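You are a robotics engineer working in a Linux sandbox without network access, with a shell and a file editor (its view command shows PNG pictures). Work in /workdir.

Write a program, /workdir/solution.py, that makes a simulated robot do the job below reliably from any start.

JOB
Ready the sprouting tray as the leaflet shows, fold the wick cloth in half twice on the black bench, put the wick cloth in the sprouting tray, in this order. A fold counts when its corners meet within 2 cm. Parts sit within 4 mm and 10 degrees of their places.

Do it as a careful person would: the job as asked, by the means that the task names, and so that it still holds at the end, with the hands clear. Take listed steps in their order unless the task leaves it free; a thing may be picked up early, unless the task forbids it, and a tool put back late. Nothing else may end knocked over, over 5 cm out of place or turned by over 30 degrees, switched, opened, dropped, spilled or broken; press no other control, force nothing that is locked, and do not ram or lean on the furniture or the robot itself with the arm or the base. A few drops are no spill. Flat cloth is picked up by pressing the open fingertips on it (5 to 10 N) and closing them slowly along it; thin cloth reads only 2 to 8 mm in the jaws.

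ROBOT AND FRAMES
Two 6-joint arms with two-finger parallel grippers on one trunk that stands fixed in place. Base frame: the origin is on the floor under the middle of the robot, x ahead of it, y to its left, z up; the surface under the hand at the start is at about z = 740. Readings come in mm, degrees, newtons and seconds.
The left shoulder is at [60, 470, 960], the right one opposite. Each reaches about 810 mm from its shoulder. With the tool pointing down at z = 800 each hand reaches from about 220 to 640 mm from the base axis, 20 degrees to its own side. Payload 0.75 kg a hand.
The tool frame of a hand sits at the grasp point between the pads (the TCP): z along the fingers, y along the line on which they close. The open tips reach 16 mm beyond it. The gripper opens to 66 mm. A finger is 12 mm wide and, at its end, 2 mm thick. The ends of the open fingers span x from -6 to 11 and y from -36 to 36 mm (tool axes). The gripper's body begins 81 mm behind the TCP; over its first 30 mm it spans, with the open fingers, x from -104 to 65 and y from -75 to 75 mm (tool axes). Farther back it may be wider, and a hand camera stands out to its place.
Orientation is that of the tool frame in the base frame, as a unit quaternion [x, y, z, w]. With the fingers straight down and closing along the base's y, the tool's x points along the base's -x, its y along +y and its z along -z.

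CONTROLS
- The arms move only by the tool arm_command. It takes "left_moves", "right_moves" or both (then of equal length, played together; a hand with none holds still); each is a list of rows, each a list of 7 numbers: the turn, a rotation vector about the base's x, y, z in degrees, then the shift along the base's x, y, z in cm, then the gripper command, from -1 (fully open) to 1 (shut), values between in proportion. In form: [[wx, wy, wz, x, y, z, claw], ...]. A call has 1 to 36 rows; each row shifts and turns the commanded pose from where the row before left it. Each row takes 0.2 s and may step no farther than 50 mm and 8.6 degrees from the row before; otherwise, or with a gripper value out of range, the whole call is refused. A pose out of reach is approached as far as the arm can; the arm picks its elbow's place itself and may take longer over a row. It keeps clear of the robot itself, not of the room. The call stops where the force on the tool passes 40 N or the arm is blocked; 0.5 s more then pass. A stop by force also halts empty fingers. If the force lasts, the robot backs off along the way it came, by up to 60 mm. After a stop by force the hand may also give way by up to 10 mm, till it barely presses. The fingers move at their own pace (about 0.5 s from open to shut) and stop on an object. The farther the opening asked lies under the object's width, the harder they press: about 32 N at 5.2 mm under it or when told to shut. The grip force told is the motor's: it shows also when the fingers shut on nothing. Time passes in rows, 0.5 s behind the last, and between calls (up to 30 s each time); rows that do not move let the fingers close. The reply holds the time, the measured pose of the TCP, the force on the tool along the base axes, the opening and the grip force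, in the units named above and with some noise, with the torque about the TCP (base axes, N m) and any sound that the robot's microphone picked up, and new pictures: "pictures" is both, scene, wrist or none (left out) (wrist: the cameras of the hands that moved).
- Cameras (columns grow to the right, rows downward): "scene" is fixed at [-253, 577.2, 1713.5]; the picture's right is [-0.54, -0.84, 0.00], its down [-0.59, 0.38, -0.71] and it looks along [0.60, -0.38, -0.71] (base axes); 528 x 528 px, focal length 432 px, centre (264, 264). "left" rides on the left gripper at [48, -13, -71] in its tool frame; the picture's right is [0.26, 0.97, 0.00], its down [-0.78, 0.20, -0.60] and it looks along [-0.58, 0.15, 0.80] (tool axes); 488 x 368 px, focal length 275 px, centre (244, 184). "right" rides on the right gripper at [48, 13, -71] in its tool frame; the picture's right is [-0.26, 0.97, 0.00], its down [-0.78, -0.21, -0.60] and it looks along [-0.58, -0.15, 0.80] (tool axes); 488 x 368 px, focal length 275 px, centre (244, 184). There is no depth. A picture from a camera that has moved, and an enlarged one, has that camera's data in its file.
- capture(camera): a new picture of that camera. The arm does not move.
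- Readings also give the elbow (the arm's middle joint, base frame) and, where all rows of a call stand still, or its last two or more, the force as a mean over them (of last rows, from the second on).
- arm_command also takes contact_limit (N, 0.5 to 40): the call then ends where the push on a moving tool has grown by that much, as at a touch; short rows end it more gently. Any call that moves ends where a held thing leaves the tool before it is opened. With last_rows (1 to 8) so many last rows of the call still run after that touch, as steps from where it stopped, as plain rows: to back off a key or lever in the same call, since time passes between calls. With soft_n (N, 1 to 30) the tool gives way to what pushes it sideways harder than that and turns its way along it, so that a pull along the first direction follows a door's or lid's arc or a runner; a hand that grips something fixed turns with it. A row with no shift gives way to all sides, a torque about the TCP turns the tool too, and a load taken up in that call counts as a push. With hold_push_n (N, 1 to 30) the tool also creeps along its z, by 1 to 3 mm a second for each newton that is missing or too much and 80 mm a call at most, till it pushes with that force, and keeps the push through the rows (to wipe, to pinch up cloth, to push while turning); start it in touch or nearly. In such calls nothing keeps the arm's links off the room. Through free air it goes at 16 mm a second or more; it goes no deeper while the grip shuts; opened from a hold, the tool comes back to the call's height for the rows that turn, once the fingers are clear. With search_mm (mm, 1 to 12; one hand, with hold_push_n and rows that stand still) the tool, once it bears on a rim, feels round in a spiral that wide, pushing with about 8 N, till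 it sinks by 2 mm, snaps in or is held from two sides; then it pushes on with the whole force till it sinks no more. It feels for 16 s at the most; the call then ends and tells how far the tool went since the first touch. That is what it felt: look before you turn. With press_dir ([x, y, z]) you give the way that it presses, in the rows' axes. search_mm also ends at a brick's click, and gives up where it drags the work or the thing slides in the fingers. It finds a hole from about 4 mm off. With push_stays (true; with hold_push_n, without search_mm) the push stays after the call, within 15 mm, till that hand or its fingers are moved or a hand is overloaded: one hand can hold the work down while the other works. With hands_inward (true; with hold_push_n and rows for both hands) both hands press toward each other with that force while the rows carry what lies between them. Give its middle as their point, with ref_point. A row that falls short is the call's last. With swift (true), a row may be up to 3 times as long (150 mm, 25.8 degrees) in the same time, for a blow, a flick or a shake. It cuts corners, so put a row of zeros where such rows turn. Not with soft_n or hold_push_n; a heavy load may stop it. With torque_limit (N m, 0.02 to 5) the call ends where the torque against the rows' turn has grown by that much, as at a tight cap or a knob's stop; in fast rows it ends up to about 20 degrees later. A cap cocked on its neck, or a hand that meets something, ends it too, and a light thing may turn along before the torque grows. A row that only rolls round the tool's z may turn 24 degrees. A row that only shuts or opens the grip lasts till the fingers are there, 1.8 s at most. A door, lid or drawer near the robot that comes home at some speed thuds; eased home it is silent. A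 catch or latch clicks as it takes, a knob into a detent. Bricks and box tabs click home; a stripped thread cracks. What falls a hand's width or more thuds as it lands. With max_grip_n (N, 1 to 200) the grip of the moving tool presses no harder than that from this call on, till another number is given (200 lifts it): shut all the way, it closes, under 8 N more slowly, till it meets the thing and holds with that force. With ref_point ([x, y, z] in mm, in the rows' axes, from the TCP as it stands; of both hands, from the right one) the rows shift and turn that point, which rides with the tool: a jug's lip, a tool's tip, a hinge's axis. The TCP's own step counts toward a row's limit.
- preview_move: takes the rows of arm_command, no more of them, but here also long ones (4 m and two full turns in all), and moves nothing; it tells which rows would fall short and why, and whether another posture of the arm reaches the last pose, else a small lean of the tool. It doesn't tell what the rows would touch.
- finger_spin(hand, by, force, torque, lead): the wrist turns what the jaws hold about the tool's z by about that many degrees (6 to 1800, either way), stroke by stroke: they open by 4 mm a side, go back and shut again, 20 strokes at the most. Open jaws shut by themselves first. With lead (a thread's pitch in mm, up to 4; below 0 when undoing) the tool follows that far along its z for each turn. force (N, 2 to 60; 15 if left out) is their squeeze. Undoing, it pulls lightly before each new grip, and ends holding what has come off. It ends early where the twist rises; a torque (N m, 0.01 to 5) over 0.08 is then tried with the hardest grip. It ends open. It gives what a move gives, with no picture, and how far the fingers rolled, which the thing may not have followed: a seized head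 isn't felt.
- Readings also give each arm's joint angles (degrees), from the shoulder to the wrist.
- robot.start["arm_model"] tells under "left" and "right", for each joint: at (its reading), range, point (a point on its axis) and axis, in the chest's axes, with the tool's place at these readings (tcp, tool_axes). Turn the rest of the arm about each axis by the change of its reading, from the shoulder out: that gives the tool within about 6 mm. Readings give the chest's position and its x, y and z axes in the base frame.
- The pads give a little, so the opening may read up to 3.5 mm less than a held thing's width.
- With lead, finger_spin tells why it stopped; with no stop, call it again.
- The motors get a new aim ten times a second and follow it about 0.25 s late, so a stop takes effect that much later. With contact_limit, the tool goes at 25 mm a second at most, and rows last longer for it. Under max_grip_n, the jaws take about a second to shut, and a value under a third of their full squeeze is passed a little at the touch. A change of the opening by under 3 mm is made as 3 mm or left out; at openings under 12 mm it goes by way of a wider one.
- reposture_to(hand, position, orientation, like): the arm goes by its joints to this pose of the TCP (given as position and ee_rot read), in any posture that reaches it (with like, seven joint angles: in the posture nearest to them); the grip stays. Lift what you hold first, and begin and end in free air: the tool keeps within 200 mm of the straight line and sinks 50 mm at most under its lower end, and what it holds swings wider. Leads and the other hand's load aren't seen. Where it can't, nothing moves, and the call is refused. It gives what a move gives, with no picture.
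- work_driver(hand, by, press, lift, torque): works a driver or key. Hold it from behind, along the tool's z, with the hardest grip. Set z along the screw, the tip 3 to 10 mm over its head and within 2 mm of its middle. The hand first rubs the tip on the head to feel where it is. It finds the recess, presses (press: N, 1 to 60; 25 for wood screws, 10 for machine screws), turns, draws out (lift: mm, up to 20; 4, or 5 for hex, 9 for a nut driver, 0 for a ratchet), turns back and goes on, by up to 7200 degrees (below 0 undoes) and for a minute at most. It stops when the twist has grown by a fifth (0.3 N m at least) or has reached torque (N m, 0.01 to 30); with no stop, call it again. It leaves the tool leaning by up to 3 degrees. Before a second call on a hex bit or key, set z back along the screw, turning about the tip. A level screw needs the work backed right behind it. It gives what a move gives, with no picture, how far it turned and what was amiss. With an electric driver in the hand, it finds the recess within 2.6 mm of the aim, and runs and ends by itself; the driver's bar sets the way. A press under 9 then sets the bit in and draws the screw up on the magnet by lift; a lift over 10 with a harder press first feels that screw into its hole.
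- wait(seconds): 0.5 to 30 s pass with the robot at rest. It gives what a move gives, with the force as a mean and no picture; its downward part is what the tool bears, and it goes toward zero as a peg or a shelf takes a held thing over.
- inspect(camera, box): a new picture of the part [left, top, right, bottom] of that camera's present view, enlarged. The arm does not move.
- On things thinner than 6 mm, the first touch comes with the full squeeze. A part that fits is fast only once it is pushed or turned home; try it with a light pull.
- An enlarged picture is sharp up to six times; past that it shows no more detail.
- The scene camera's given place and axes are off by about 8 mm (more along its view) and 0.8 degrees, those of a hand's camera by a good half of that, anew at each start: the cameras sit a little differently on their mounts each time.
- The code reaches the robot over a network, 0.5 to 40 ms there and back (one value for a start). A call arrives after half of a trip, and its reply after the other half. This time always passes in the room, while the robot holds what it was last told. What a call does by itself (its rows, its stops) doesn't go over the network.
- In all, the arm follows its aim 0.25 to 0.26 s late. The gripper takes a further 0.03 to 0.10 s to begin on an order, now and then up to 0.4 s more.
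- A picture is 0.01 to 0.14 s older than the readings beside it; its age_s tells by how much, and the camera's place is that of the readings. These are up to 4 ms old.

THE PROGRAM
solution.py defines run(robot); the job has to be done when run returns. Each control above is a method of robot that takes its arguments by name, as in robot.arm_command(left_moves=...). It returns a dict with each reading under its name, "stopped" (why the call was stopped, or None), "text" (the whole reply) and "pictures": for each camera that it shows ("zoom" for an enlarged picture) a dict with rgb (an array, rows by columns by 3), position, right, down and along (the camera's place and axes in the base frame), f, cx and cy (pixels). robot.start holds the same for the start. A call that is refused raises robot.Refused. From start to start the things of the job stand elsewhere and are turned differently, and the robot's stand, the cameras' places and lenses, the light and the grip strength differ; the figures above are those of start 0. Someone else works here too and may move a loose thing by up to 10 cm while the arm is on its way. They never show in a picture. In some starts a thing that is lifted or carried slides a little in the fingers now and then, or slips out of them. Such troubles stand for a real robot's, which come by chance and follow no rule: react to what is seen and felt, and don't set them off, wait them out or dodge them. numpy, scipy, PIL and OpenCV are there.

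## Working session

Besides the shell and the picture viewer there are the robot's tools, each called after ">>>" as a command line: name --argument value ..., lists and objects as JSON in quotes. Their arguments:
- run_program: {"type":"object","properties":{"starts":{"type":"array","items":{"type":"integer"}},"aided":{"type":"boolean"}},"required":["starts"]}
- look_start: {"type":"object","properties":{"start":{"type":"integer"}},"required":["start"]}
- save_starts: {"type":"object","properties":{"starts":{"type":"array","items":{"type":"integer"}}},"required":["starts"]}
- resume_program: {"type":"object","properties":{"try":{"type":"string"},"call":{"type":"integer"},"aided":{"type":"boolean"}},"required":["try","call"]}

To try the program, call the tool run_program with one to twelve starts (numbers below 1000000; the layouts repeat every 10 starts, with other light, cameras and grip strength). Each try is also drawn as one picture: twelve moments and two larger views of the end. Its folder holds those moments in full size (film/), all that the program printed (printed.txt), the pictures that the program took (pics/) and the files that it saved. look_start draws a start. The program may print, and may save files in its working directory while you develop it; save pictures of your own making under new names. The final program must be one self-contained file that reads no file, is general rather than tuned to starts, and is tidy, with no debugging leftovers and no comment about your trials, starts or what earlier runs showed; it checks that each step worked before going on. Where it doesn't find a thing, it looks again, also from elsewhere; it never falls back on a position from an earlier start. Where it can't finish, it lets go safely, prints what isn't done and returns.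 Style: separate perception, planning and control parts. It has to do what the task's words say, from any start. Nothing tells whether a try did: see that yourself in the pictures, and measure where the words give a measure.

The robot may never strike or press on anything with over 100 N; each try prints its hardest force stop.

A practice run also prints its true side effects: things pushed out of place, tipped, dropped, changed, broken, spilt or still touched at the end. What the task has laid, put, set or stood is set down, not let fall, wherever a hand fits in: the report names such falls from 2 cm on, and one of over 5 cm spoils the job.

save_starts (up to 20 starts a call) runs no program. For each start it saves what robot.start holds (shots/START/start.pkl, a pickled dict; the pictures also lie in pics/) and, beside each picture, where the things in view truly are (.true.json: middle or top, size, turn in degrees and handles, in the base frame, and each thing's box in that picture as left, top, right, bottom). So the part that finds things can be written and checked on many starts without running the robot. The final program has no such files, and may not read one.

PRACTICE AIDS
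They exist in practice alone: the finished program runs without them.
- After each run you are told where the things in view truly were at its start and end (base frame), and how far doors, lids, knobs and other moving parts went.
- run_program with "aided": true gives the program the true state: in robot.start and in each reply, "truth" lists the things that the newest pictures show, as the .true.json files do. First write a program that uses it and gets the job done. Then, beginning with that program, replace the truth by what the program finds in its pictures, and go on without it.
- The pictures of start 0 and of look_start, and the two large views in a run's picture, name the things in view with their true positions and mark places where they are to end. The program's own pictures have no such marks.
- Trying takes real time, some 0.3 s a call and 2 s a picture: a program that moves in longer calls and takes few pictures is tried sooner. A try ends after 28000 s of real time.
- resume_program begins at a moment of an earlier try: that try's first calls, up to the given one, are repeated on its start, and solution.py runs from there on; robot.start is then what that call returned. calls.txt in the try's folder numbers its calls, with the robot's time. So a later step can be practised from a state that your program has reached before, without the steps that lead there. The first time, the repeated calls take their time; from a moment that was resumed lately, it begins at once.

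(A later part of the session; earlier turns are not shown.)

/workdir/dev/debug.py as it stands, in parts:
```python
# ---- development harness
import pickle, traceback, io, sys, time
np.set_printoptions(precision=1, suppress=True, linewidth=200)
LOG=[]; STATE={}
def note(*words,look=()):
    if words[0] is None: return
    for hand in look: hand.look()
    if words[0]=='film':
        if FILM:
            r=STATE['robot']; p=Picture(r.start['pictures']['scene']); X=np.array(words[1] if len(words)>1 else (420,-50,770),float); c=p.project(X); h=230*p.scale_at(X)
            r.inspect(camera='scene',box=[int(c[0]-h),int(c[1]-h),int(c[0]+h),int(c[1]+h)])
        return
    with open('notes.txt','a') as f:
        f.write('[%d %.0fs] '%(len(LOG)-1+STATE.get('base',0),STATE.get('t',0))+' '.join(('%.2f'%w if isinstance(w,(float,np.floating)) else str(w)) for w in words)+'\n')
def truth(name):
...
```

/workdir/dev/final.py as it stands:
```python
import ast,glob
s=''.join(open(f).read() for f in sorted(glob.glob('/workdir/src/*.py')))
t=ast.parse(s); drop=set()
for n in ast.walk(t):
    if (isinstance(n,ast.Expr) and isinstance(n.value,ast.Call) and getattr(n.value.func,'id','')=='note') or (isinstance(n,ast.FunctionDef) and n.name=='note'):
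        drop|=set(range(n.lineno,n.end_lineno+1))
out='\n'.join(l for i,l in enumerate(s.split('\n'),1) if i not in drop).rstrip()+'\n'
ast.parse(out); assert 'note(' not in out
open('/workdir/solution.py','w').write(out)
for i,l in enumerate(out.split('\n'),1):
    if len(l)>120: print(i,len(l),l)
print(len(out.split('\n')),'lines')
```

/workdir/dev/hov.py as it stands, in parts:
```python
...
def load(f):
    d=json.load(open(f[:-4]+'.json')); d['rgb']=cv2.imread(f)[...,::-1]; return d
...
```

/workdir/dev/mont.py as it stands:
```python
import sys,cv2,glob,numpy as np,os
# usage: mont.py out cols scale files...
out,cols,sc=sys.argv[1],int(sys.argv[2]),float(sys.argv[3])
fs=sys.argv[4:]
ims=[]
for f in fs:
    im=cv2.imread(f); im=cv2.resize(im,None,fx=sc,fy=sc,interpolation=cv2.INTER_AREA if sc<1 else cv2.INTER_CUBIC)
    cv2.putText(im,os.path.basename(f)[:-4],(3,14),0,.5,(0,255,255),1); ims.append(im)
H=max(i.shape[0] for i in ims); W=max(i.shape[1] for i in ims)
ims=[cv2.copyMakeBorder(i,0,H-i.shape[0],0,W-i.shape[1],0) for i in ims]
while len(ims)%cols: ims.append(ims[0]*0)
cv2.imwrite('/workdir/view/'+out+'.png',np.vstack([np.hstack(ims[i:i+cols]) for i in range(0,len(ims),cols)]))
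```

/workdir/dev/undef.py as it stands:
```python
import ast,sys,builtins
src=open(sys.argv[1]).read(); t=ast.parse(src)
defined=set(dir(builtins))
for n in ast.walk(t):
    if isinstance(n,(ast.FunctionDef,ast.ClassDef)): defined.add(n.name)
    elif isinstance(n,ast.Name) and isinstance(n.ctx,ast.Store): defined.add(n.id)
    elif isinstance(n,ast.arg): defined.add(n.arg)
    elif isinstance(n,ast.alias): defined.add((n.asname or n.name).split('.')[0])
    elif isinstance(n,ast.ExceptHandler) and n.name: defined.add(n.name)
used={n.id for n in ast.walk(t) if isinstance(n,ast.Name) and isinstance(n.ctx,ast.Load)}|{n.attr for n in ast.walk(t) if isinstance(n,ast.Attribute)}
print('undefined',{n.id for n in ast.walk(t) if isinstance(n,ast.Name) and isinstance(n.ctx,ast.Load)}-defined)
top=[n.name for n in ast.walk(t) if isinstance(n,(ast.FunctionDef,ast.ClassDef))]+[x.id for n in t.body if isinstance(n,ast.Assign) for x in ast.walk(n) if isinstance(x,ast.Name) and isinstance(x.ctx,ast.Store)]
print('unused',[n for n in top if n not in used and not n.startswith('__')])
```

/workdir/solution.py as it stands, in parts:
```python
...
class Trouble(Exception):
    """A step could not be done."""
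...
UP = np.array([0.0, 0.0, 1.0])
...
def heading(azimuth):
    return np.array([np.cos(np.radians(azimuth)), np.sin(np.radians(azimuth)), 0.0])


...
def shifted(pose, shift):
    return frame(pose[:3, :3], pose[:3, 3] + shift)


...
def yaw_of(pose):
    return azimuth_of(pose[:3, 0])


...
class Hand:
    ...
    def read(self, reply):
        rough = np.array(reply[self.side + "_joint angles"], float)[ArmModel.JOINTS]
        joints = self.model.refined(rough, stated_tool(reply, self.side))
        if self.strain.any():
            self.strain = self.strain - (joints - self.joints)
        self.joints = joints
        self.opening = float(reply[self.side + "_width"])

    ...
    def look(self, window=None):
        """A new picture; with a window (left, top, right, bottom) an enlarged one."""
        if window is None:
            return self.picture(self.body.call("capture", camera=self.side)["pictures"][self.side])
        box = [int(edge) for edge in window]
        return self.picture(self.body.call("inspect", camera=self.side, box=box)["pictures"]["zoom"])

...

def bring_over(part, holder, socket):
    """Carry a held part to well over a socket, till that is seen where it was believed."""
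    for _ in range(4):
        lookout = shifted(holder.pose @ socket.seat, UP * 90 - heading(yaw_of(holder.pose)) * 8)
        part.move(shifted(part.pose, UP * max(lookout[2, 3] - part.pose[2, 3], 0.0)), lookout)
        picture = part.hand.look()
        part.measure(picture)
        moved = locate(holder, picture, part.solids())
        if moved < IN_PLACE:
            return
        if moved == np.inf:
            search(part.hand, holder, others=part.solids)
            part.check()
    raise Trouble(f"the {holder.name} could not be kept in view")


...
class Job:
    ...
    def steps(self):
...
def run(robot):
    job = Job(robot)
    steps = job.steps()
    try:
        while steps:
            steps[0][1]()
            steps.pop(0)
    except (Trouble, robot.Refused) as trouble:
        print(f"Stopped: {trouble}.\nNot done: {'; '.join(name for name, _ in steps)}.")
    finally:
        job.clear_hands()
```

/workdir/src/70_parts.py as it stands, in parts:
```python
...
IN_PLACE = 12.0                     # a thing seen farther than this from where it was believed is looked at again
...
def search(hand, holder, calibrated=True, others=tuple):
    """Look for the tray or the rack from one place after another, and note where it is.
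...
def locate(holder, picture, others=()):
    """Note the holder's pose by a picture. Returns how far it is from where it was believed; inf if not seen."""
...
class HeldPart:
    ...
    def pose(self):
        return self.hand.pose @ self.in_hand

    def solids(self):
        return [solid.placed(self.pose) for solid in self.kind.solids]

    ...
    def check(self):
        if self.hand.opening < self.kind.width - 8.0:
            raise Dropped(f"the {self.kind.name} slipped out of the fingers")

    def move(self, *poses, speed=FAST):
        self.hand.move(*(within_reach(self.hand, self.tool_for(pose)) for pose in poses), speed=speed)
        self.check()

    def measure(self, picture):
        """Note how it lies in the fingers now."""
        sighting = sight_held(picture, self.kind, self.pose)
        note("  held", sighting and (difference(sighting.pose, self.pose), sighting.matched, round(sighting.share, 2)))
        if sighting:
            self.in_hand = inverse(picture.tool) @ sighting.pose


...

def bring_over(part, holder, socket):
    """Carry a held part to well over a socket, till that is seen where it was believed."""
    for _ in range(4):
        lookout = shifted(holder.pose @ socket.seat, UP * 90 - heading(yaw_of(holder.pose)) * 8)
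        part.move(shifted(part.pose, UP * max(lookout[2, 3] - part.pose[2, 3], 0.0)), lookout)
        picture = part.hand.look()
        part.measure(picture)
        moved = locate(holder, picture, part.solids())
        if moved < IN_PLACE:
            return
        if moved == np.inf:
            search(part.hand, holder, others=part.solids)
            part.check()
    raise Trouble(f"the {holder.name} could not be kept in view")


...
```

View /workdir/runs/142_start1426/film.png

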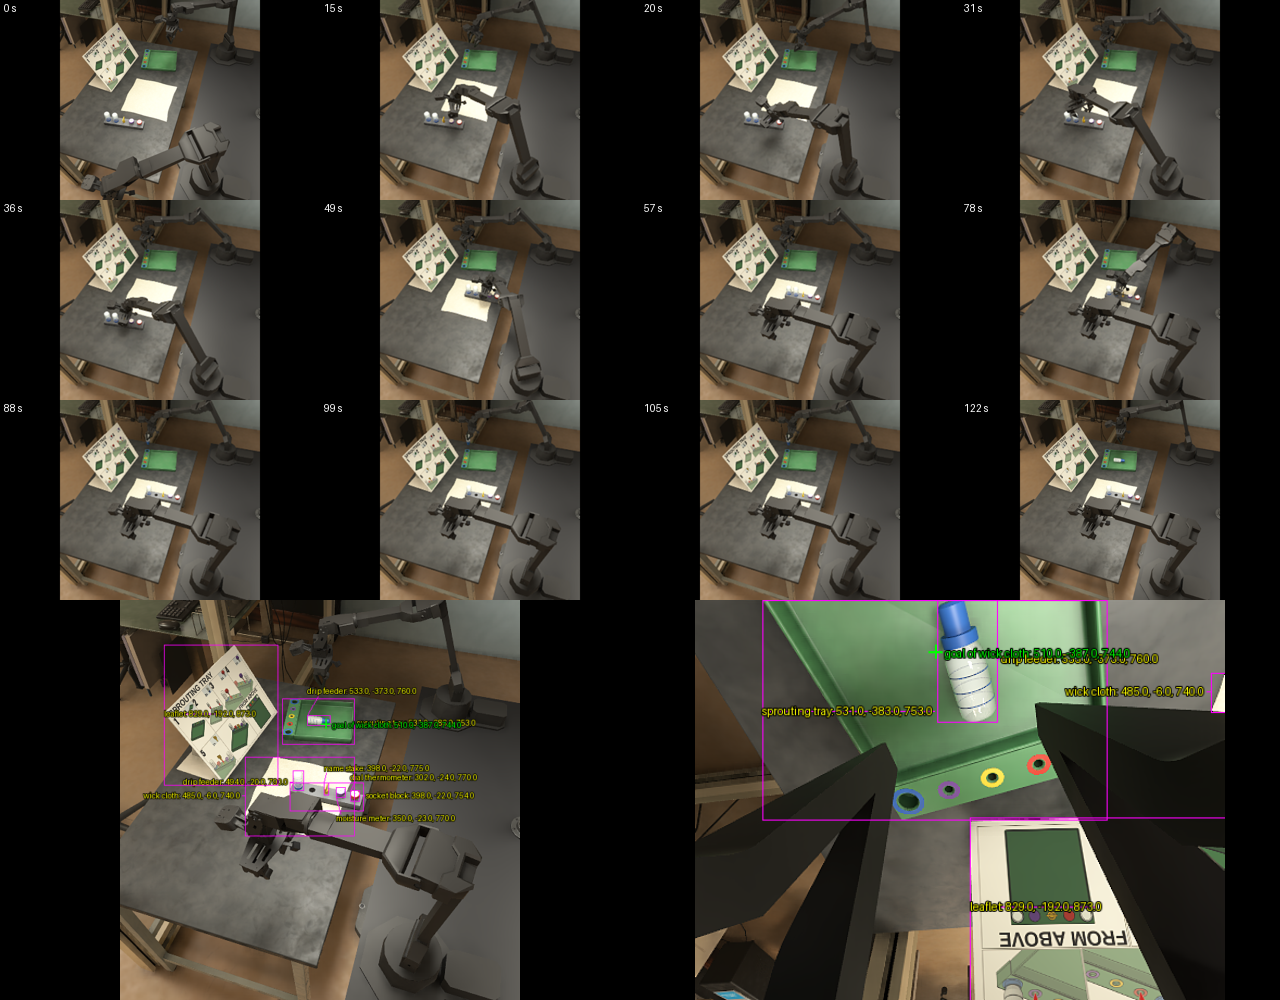

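```bash
cd /workdir; P=runs/142_start1426/pics; python3 dev/mont.py b 3 1 $P/056_zoom.png $P/059_right.png $P/061_right.png $P/064_right.png $P/066_right.png $P/069_right.png; F=""; for s in 760 871 982 1093 1204 1315 1537 1648 1759; do F="$F $(ls runs/142_start$s/pics/*_right.png | tail -1)"; done; python3 dev/mont.py a 3 1 $F; sed -n 110,205p src/30_things.py; grep -n "def fit_pose" -B3 -A48 src/20_vision.py
```

```text
    mask = cv2.morphologyEx(colour_mask(picture, colour).astype(np.uint8), cv2.MORPH_CLOSE, np.ones((3, 3)))
    _, _, stats, _ = cv2.connectedComponentsWithStats(mask)
    stats = stats[1:][stats[1:, cv2.CC_STAT_AREA] >= 8]
    places = picture.on_level(stats[:, :2] + stats[:, 2:4] / 2, z)
    size = stats[:, 2:4].max(1) * np.linalg.norm(places - picture.eye, axis=1) / picture.focal
    return places[(size > sizes[0]) & (size < sizes[1]) & (np.linalg.norm(places[:, :2], axis=1) < 1200)]


def covered_area(picture, mask, middle, span):
    """How much of a level square round a point is covered by the solid portions of a mask."""
    solid = cv2.morphologyEx(mask.astype(np.uint8), cv2.MORPH_OPEN, np.ones((3, 3)))
    pixels = picture.project(middle + grid(span * heading(0), span * heading(90), 4.0))
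    return 16.0 * picture.lookup(solid, pixels).sum()


def guess_poses(picture, holder):
    """Poses that put the holder's coloured marks on spots in the picture, the best first."""
    marks = holder.marks()
    local = np.array([place for _, place in marks])
    spots = [colour_spots(picture, colour, BENCH_Z + place[2]) for colour, place in marks]
    guesses = []
    for i in range(len(marks)):
        for j in range(i):
            span = np.linalg.norm((local[i] - local[j])[:2])
            for a in spots[i]:
                for b in spots[j]:
                    stretch = np.linalg.norm((a - b)[:2]) / span
                    if not 0.7 < stretch < 1.35:
                        continue
                    axes = rotation([0, 0, azimuth_of(a - b) - azimuth_of(local[i] - local[j])])
                    middle = (local[i] + local[j]) / 2
                    places = (a + b) / 2 + (local - middle) @ axes.T * stretch
                    gaps = np.array([np.linalg.norm((s - p)[:, :2], axis=1).min(initial=99.0)
                                     for s, p in zip(spots, places)])
                    if (gaps < 14).sum() >= min(3, len(marks)):
                        origin = np.r_[(places.mean(0) - axes @ local.mean(0))[:2], BENCH_Z]
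                        guesses.append((np.minimum(gaps, 20).sum() + 10 * abs(stretch - 1), frame(axes, origin)))
    distinct = []
    for _, pose in sorted(guesses, key=lambda guess: guess[0]):
        if all(np.abs(difference(pose, other)).max() > 6 for other in distinct):
            distinct.append(pose)
    return distinct[:3]


def sight_holder(picture, holder, calibrated=True, others=(), anywhere=False):
    """Find the tray or the rack in a picture: where it was last, else by its colours, else anywhere round there."""
    spread = [12, 12, 3, 0.6, 0.6, 5] if calibrated else [25, 25, 15, 4, 4, 6]
    solids = holder.solids()

    def refine(pose):
        level = level_frame([*pose[:2, 3], BENCH_Z], yaw_of(pose))
        return fit_solids(picture, solids, pose, spread, (7, 6, 4, 3, 2, 1.3, 0.9), others, level)

    def swept(pose, span=26.0, turn=9.0, step=2.0):
        poses = [pose @ level_frame([0, 0, 0], yaw) for yaw in np.arange(-turn, turn + 0.1, 0.75 * step)]
        return sweep(picture, solids, poses, grid(span * heading(0), span * heading(90), step), step, others)[0]

    sightings = []
    if holder.pose is not None:
        sightings.append(refine(holder.pose))
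        if sightings[0].share > 0.7 and sightings[0].matched > 25:
            return sightings[0]
    for pose in [holder.pose] * len(sightings) + guess_poses(picture, holder):
        sightings.append(refine(swept(pose)))
        if sightings[-1].share > 0.75 and sightings[-1].matched > 60:
            break
    else:
        if anywhere and holder.pose is not None:
            sightings.append(refine(swept(swept(holder.pose, 120.0, 30.0, 4.0))))
    return max((s for s in sightings if s.share > 0.55 and s.matched > 40), key=lambda s: s.matched, default=None)


def sight_held(picture, kind, pose):
    """Fit a part that is pinched in the fingers, where it may have slid or swung."""
    (across, closing, along), pinch = picture.tool[:3, :3].T, carry(picture.tool, PAD)
    ways = np.array([np.r_[np.radians(np.cross(turn, pose[:3, 3] - pinch)), turn]
                     for turn in (2.0 * across, 3.0 * closing, 2.0 * along)]
                    + [np.r_[slide, 0, 0, 0] for slide in (2.0 * across, 0.8 * closing, 2.0 * along)])
    spread, reaches = ways.T @ ways, (2.0, 1.5, 1.0, 0.8, 0.6)
    best = fit_solids(picture, kind.solids, pose, spread, reaches)
    slid = [shifted(pose, closing * shift) for shift in (-1.5, 0.0, 1.5)]
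    swung = [turned(pose, closing * angle, pinch) for angle in np.arange(-36, 37, 3)]
    for poses, far in ((slid, 0.33), (swung, 1.0)):
        if best.share < 0.8:
            starts = sweep(picture, kind.solids, poses, grid(far * 10 * across, far * 16 * along, 1.0), 1.0)[:5]
            fits = [fit_solids(picture, kind.solids, start, spread, reaches) for start in starts]
            best = max([best] + fits, key=lambda fit: fit.share)
    return best if best.share > 0.55 else None


def sight_seated(picture, kind, seat, others):
    """Fit a part that should stand in a socket."""
    sighting = fit_solids(picture, kind.solids[1:], seat, [0.7, 0.7, 4.0, 1.0, 1.0, 6.0], (3, 2, 1.2, 0.8), others)
    return sighting if sighting.share > 0.55 else None


225-    share: float
226-
227-
228:def fit_pose(picture, edges_at, pose, spread, reaches, expected=None):
229-    """Move a pose till the edges that edges_at(pose) lists lie on those in the picture.
230-
231-    spread tells how far it may lie from the expected pose, as six deviations
232-    or as their covariance; reaches are the searches' lengths in pixels.
233-    """
234-    expected = pose if expected is None else expected
235-    prior = np.linalg.inv(spread if np.ndim(spread) == 2 else np.diag(np.square(spread, dtype=float)))
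236-    information, close = prior, np.zeros(1, bool)
237-    for reach in reaches:
238-        points, directions, changes = edges_at(pose)
239-        if len(points) < 6:
240-            return Sighting(picture, pose, np.linalg.inv(prior), 0, 0.0)
241-        pixels, normals = image_normals(picture, points, directions)
242-        offset, found = find_edges(picture, pixels, normals, changes, reach)
243-        targets = pixels + offset[:, None] * normals
244-        local = carry(inverse(pose), points)
245-
246-        def misses(trial):
247-            return ((picture.project(carry(trial, local)) - targets) * normals).sum(1)
248-
249-        noise = max(0.8, reach / 3.0)
250-        for tolerance in (reach / 2.0, reach / 3.0, reach / 4.0):
251-            miss = misses(pose)
252-            jacobian = np.stack([(misses(nudged(pose, 0.01 * e)) - miss) / 0.01 for e in np.eye(6)], 1)
253-            weight = found / (1 + (miss / tolerance) ** 2) ** 2 / noise ** 2
254-            information = jacobian.T @ (weight[:, None] * jacobian) + prior
255-            pull = jacobian.T @ (weight * miss) + prior @ difference(pose, expected)
256-            pose = nudged(pose, -np.linalg.solve(information, pull))
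257-        close = found & (np.abs(misses(pose)) < max(1.0, reach / 2.5))
258-    return Sighting(picture, pose, np.linalg.inv(information), int(close.sum()), float(close.mean()))
259-
260-
261-def fit_solids(picture, solids, pose, spread, reaches, others=(), expected=None):
262-    """Fit a thing made of solids, with reaches in mm; others are placed solids that may hide it."""
263-    reaches = np.maximum(2.0, np.multiply(reaches, picture.scale_at(pose[:3, 3])))
264-    others = [solid.placed(np.eye(4), traced=False) for solid in others]
265-
266-    def edges_at(trial):
267-        return visible_edges(picture, [solid.placed(trial) for solid in solids] + others)
268-
269-    return fit_pose(picture, edges_at, pose, spread, reaches, expected)
270-
271-
272-def sweep(picture, solids, poses, shifts, step, others=()):
273-    """Each pose, moved by the shift with which its edges agree best with the picture; the best of them first."""
274-    blur = max(1.2, 0.65 * step * picture.scale_at(poses[0][:3, 3]))
275-    smooth = cv2.GaussianBlur(colour_features(picture.rgb), (0, 0), blur)
276-    down, across = (slope * blur for slope in np.gradient(smooth, axis=(0, 1)))
```

View /workdir/view/b.png

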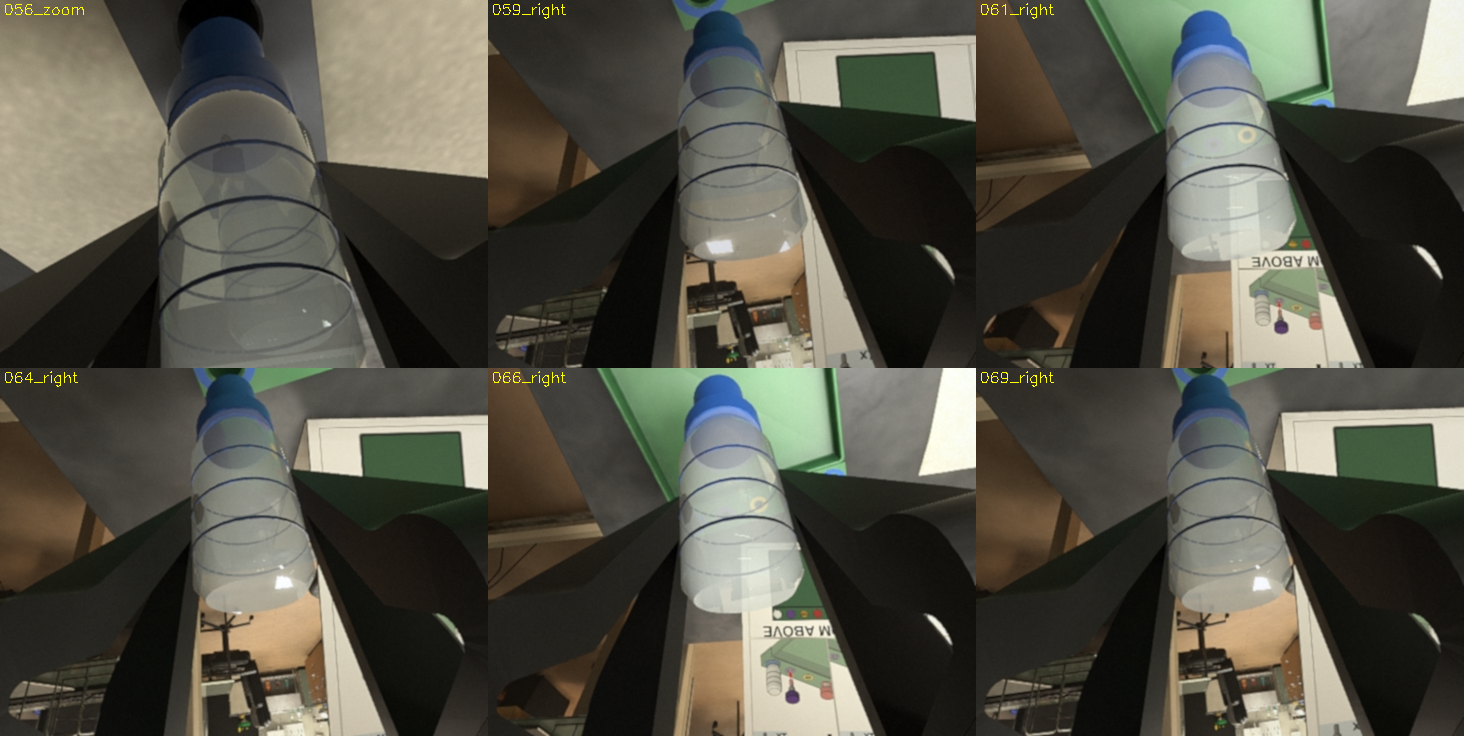

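View /workdir/view/a.png

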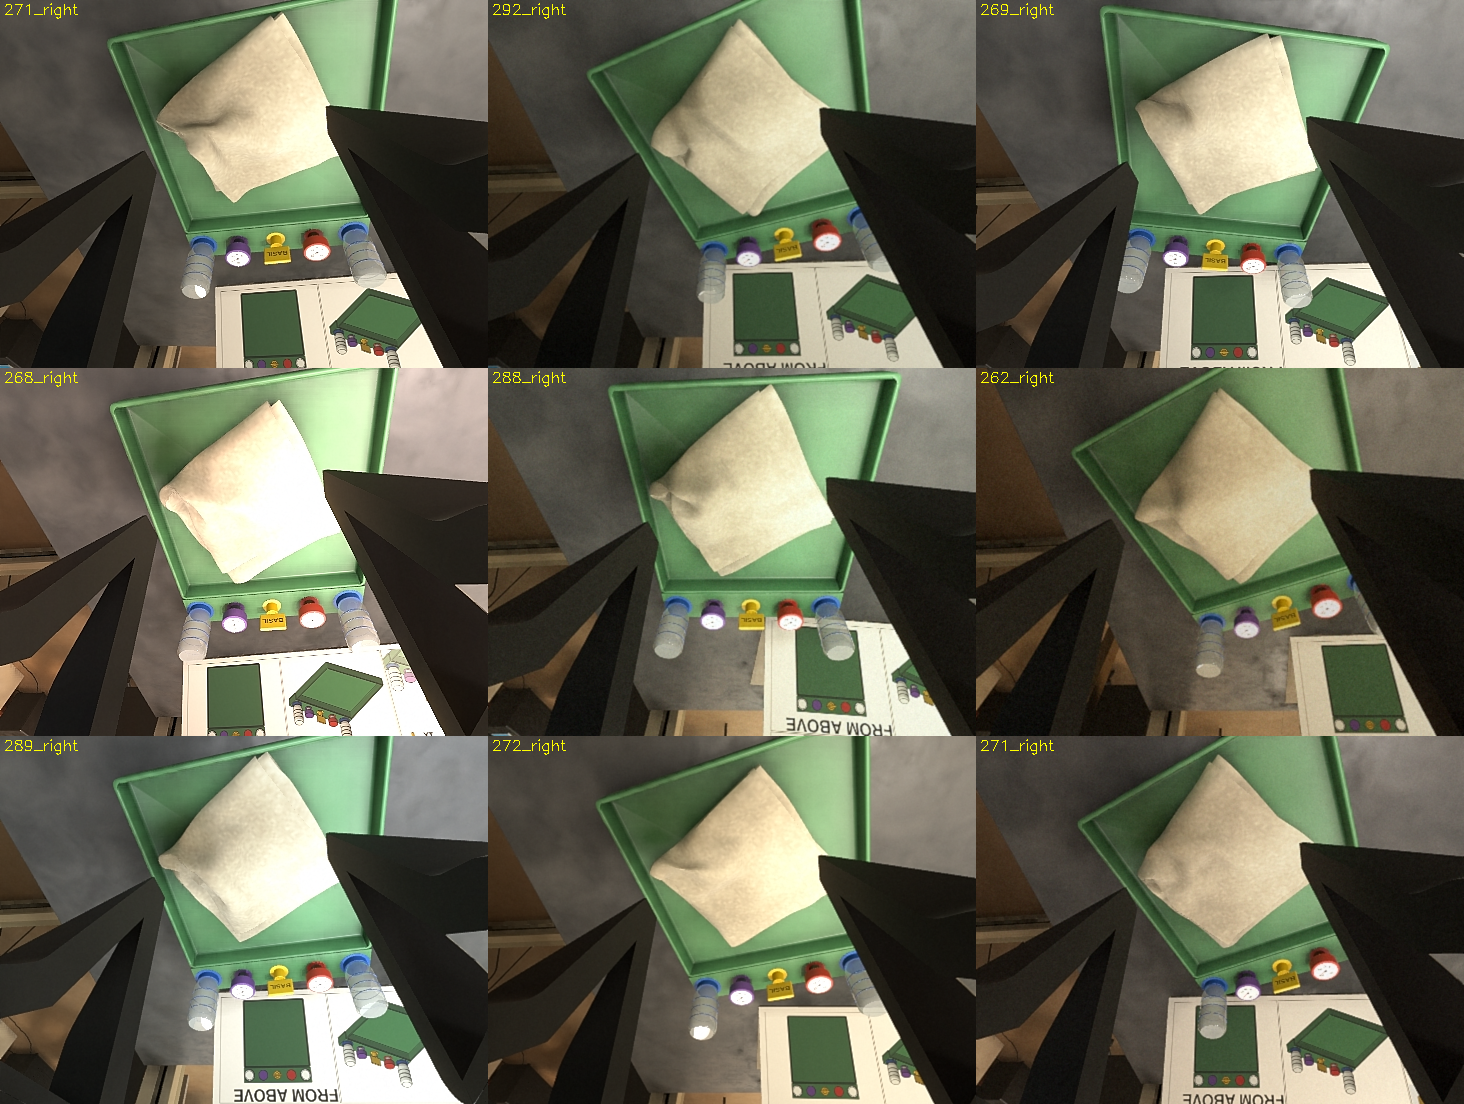

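```bash
cd /workdir; python3 - <<'E'
def sub(f,a,b):
    s=open(f).read(); assert s.count(a)==1,(f,a,s.count(a)); open(f,'w').write(s.replace(a,b))
f='src/70_parts.py'
sub(f,'''    """Carry a held part to well over a socket, till that is seen where it was believed."""
    for _ in range(4):
        lookout = shifted(holder.pose @ socket.seat, UP * 90 - heading(yaw_of(holder.pose)) * 8)
        part.move(shifted(part.pose, UP * max(lookout[2, 3] - part.pose[2, 3], 0.0)), lookout)
        picture = part.hand.look()
        part.measure(picture)
        moved = locate(holder, picture, part.solids())
        if moved < IN_PLACE:
            return
        if moved == np.inf:
            search(part.hand, holder, others=part.solids)
            part.check()
    raise Trouble(f"the {holder.name} could not be kept in view")
''','''    """Carry a held part to well over a socket. Returns whether that is seen there where it was believed.

    If it is not seen at all, the next look is from farther back, where the part hides less of the holder.
    """
    def lookout(back):
        return shifted(holder.pose @ socket.seat, UP * 90 - heading(yaw_of(holder.pose)) * (8 + back))

    back = 0.0
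    for _ in range(5):
        part.move(shifted(part.pose, UP * max(lookout(back)[2, 3] - part.pose[2, 3], 0.0)), lookout(back))
        picture = part.hand.look()
        part.measure(picture)
        moved = locate(holder, picture, part.solids())
        if moved < IN_PLACE:
            if back:
                part.move(lookout(0.0))
            return True
        if moved == np.inf:
            search(part.hand, holder, others=part.solids)
            part.check()
            back = min(back + 30.0, 75.0)
    return False
''')
sub(f,'''    bring_over(part, holder, socket)
    for attempt in range(6):
''','''    if not bring_over(part, holder, socket):
        return False
    for attempt in range(6):
''')
sub(f,'''            bring_over(part, holder, socket)
            continue
''','''            if bring_over(part, holder, socket):
                continue
            break
''')
E
python3 dev/final.py; python3 dev/undef.py solution.py; awk 'length>120' solution.py; python3 -m py_compile solution.py; cp solution.py dev/final_v6.py
python3 - <<'E'
s=open('/workdir/dev/final_v6.py').read()
a='    steps = job.steps()\n'; assert s.count(a)==1
s=s.replace(a,'    steps = job.steps()[:4]\n')
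a='        moved = locate(holder, picture, part.solids())\n'
s=s.replace(a,a+'        print("locate", holder.name, round(float(moved), 1), locals().get("back"), locals().get("attempt"))\n')
open('/workdir/solution.py','w').write(s)
E
python3 -m py_compile solution.py
```

```text
2203 lines
undefined set()
unused ['run']
```

>>> resume_program --try "142_start1426" --call 0

```text
refused: call: 1 to 65 in that try
```

```bash
cd /workdir; cp solution.py dev/short_v6.py; cp dev/final_v5.py solution.py; ls runs | tail -2
```

```text
142_start871
142_start982
```

>>> save_starts --starts '[1426]'

```text
shots/1426: start.pkl, pics/000_scene.true.json, pics/000_right.true.json, pics/000_left.true.json
```

```bash
cd /workdir; head -3 runs/142_start1426/calls.txt; ls shots/1426; grep -n "RESUME\|pickle\|open(" dev/debug.py | head; python3 - <<'E'
s=open('/workdir/dev/short_v6.py').read()
a='    job = Job(robot)\n'; assert s.count(a)==1
s=s.replace(a,'''    import pickle
    now, first = robot.start, pickle.load(open("/workdir/shots/1426/start.pkl", "rb"))

    class Wrap:
        start = first

        def __getattr__(self, name):
            return getattr(robot, name)

    job = Job(Wrap())
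    for hand in job.body.hands.values():
        hand.read(now)
''')
open('/workdir/solution.py','w').write(s)
E
python3 -m py_compile solution.py
```

```text
1 3.9 s arm_command
2 3.9 s capture
3 7.2 s arm_command
pics
start.pkl
4:import pickle, traceback, io, sys, time
15:    with open('notes.txt','a') as f:
64:        if RESUME:
66:            first,base,saved=pickle.load(open('/workdir/runs/%s/ck_%s.pkl'%RESUME,'rb'))
77:            note('film'); pickle.dump((first,len(LOG)-1+STATE.get('base',0),_flat(job,{})),open('ck_%s.pkl'%name,'wb'))
81:    finally: pickle.dump(LOG,open('log.pkl','wb'))
```

>>> resume_program --try "142_start1426" --call 1

```text
start 1426: the program ran to its end; ended at 130 s after 88 calls; force stops 0; side effects: none; picture: runs/144_start1426/film.png
truly, at the start (base frame, mm): sprouting tray middle [531.0, -383.0, 753.0], turned -79.0 degrees; drip feeder middle [660.0, 251.0, 789.0], turned -82.0 degrees; dial thermometer middle [470.0, 225.0, 769.0], turned -82.0 degrees; name stake middle [565.0, 238.0, 774.0], turned -82.0 degrees; moisture meter middle [518.0, 232.0, 769.0], turned -82.0 degrees; drip feeder middle [613.0, 244.0, 789.0], turned -82.0 degrees; wick cloth middle [486.0, -6.0, 740.0], its own corners [[325.0, 147.0, 741.0], [333.0, -156.0, 741.0], [637.0, -153.0, 741.0], [629.0, 149.0, 741.0]], 100% lying open; black bench top [615.0, -45.0, 740.0], turned -90.0 degrees; sprouting tray top [510.0, -387.0, 744.0], turned -79.0 degrees
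truly, at the end (base frame, mm): sprouting tray middle [538.0, -378.0, 753.0], turned -80.0 degrees; drip feeder middle [631.0, -269.0, 789.0], turned -81.0 degrees; dial thermometer middle [300.0, -21.0, 770.0], turned -91.0 degrees; name stake middle [396.0, -22.0, 775.0], turned -91.0 degrees; moisture meter middle [348.0, -21.0, 770.0], turned -91.0 degrees; drip feeder middle [662.0, -450.0, 789.0], turned -81.0 degrees; wick cloth middle [485.0, -7.0, 740.0], its own corners [[325.0, 147.0, 741.0], [333.0, -155.0, 741.0], [637.0, -154.0, 741.0], [628.0, 148.0, 741.0]], 100% lying open; black bench top [615.0, -45.0, 740.0], turned -90.0 degrees; sprouting tray top [517.0, -381.0, 744.0], turned -80.0 degrees; leaflet middle [829.0, -192.0, 873.0], turned -96.0 degrees; socket block middle [396.0, -22.0, 754.0], turned -91.0 degrees
locate sprouting tray 0.9 0.0 None
locate sprouting tray 1.2 None 0
locate sprouting tray 2.2 0.0 None
locate sprouting tray 1.6 None 0
locate sprouting tray 4.2 None 1
```

```bash
cd /workdir; cp solution.py dev/short_v6b.py; cp dev/final_v5.py solution.py; ls runs | tail -2
```

```text
142_start982
144_start1426
```

```bash
cd /workdir; python3 - <<'E'
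s=open('/workdir/dev/short_v6b.py').read()
s=s.replace('job.steps()[:4]','job.steps()[:3]')
a='''        part.measure(picture)
        moved = locate(holder, picture, part.solids())
'''
i=s.index(a,s.index('def bring_over'))
s=s[:i]+'''        part.measure(picture)
        moved = np.inf if back == 0.0 else locate(holder, picture, part.solids())
'''+s[i+len(a):]
open('/workdir/solution.py','w').write(s)
E
python3 -m py_compile solution.py; grep -n "def bring_over" -A26 solution.py | grep -n "moved ="
```

```text
14:1479-        moved = np.inf if back == 0.0 else locate(holder, picture, part.solids())
20:1485-        if moved == np.inf:
```

>>> resume_program --try "142_start1426" --call 1

```text
start 1426: the program ran to its end; ended at 106 s after 72 calls; force stops 0; side effects: none; picture: runs/145_start1426/film.png
truly, at the start (base frame, mm): sprouting tray middle [531.0, -383.0, 753.0], turned -79.0 degrees; drip feeder middle [660.0, 251.0, 789.0], turned -82.0 degrees; dial thermometer middle [470.0, 225.0, 769.0], turned -82.0 degrees; name stake middle [565.0, 238.0, 774.0], turned -82.0 degrees; moisture meter middle [518.0, 232.0, 769.0], turned -82.0 degrees; drip feeder middle [613.0, 244.0, 789.0], turned -82.0 degrees; wick cloth middle [486.0, -6.0, 740.0], its own corners [[325.0, 147.0, 741.0], [333.0, -156.0, 741.0], [637.0, -153.0, 741.0], [629.0, 149.0, 741.0]], 100% lying open; black bench top [615.0, -45.0, 740.0], turned -90.0 degrees; sprouting tray top [510.0, -387.0, 744.0], turned -79.0 degrees
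truly, at the end (base frame, mm): sprouting tray middle [531.0, -382.0, 753.0], turned -79.0 degrees; drip feeder middle [492.0, -26.0, 790.0], turned -94.0 degrees; dial thermometer middle [300.0, -14.0, 770.0], turned -94.0 degrees; name stake middle [396.0, -20.0, 775.0], turned -94.0 degrees; moisture meter middle [348.0, -17.0, 770.0], turned -94.0 degrees; drip feeder middle [656.0, -450.0, 789.0], turned -76.0 degrees; wick cloth middle [485.0, -8.0, 740.0], its own corners [[327.0, 147.0, 741.0], [331.0, -155.0, 741.0], [635.0, -157.0, 741.0], [629.0, 145.0, 741.0]], 100% lying open; black bench top [615.0, -45.0, 740.0], turned -90.0 degrees; sprouting tray top [509.0, -386.0, 744.0], turned -79.0 degrees; leaflet middle [829.0, -192.0, 873.0], turned -96.0 degrees
locate sprouting tray inf 0.0 None
locate sprouting tray 0.9 30.0 None
locate sprouting tray inf None 0
locate sprouting tray inf 0.0 None
locate sprouting tray 1.6 30.0 None
locate sprouting tray inf None 1
```

```bash
cd /workdir; cp dev/final_v5.py solution.py; ls runs | tail -2
```

```text
144_start1426
145_start1426
```

```bash
cd /workdir; cp dev/final_v6.py solution.py; python3 -m py_compile solution.py && python3 dev/undef.py solution.py; grep -nE "pickle|open\(|note\(|truth|print\(|steps\(\)\[" solution.py; diff dev/final_v5.py solution.py | grep -c '^[<>]'
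```

```text
undefined set()
unused ['run']
2200:        print(f"Stopped: {trouble}.\nNot done: {'; '.join(name for name, _ in steps)}.")
29
```

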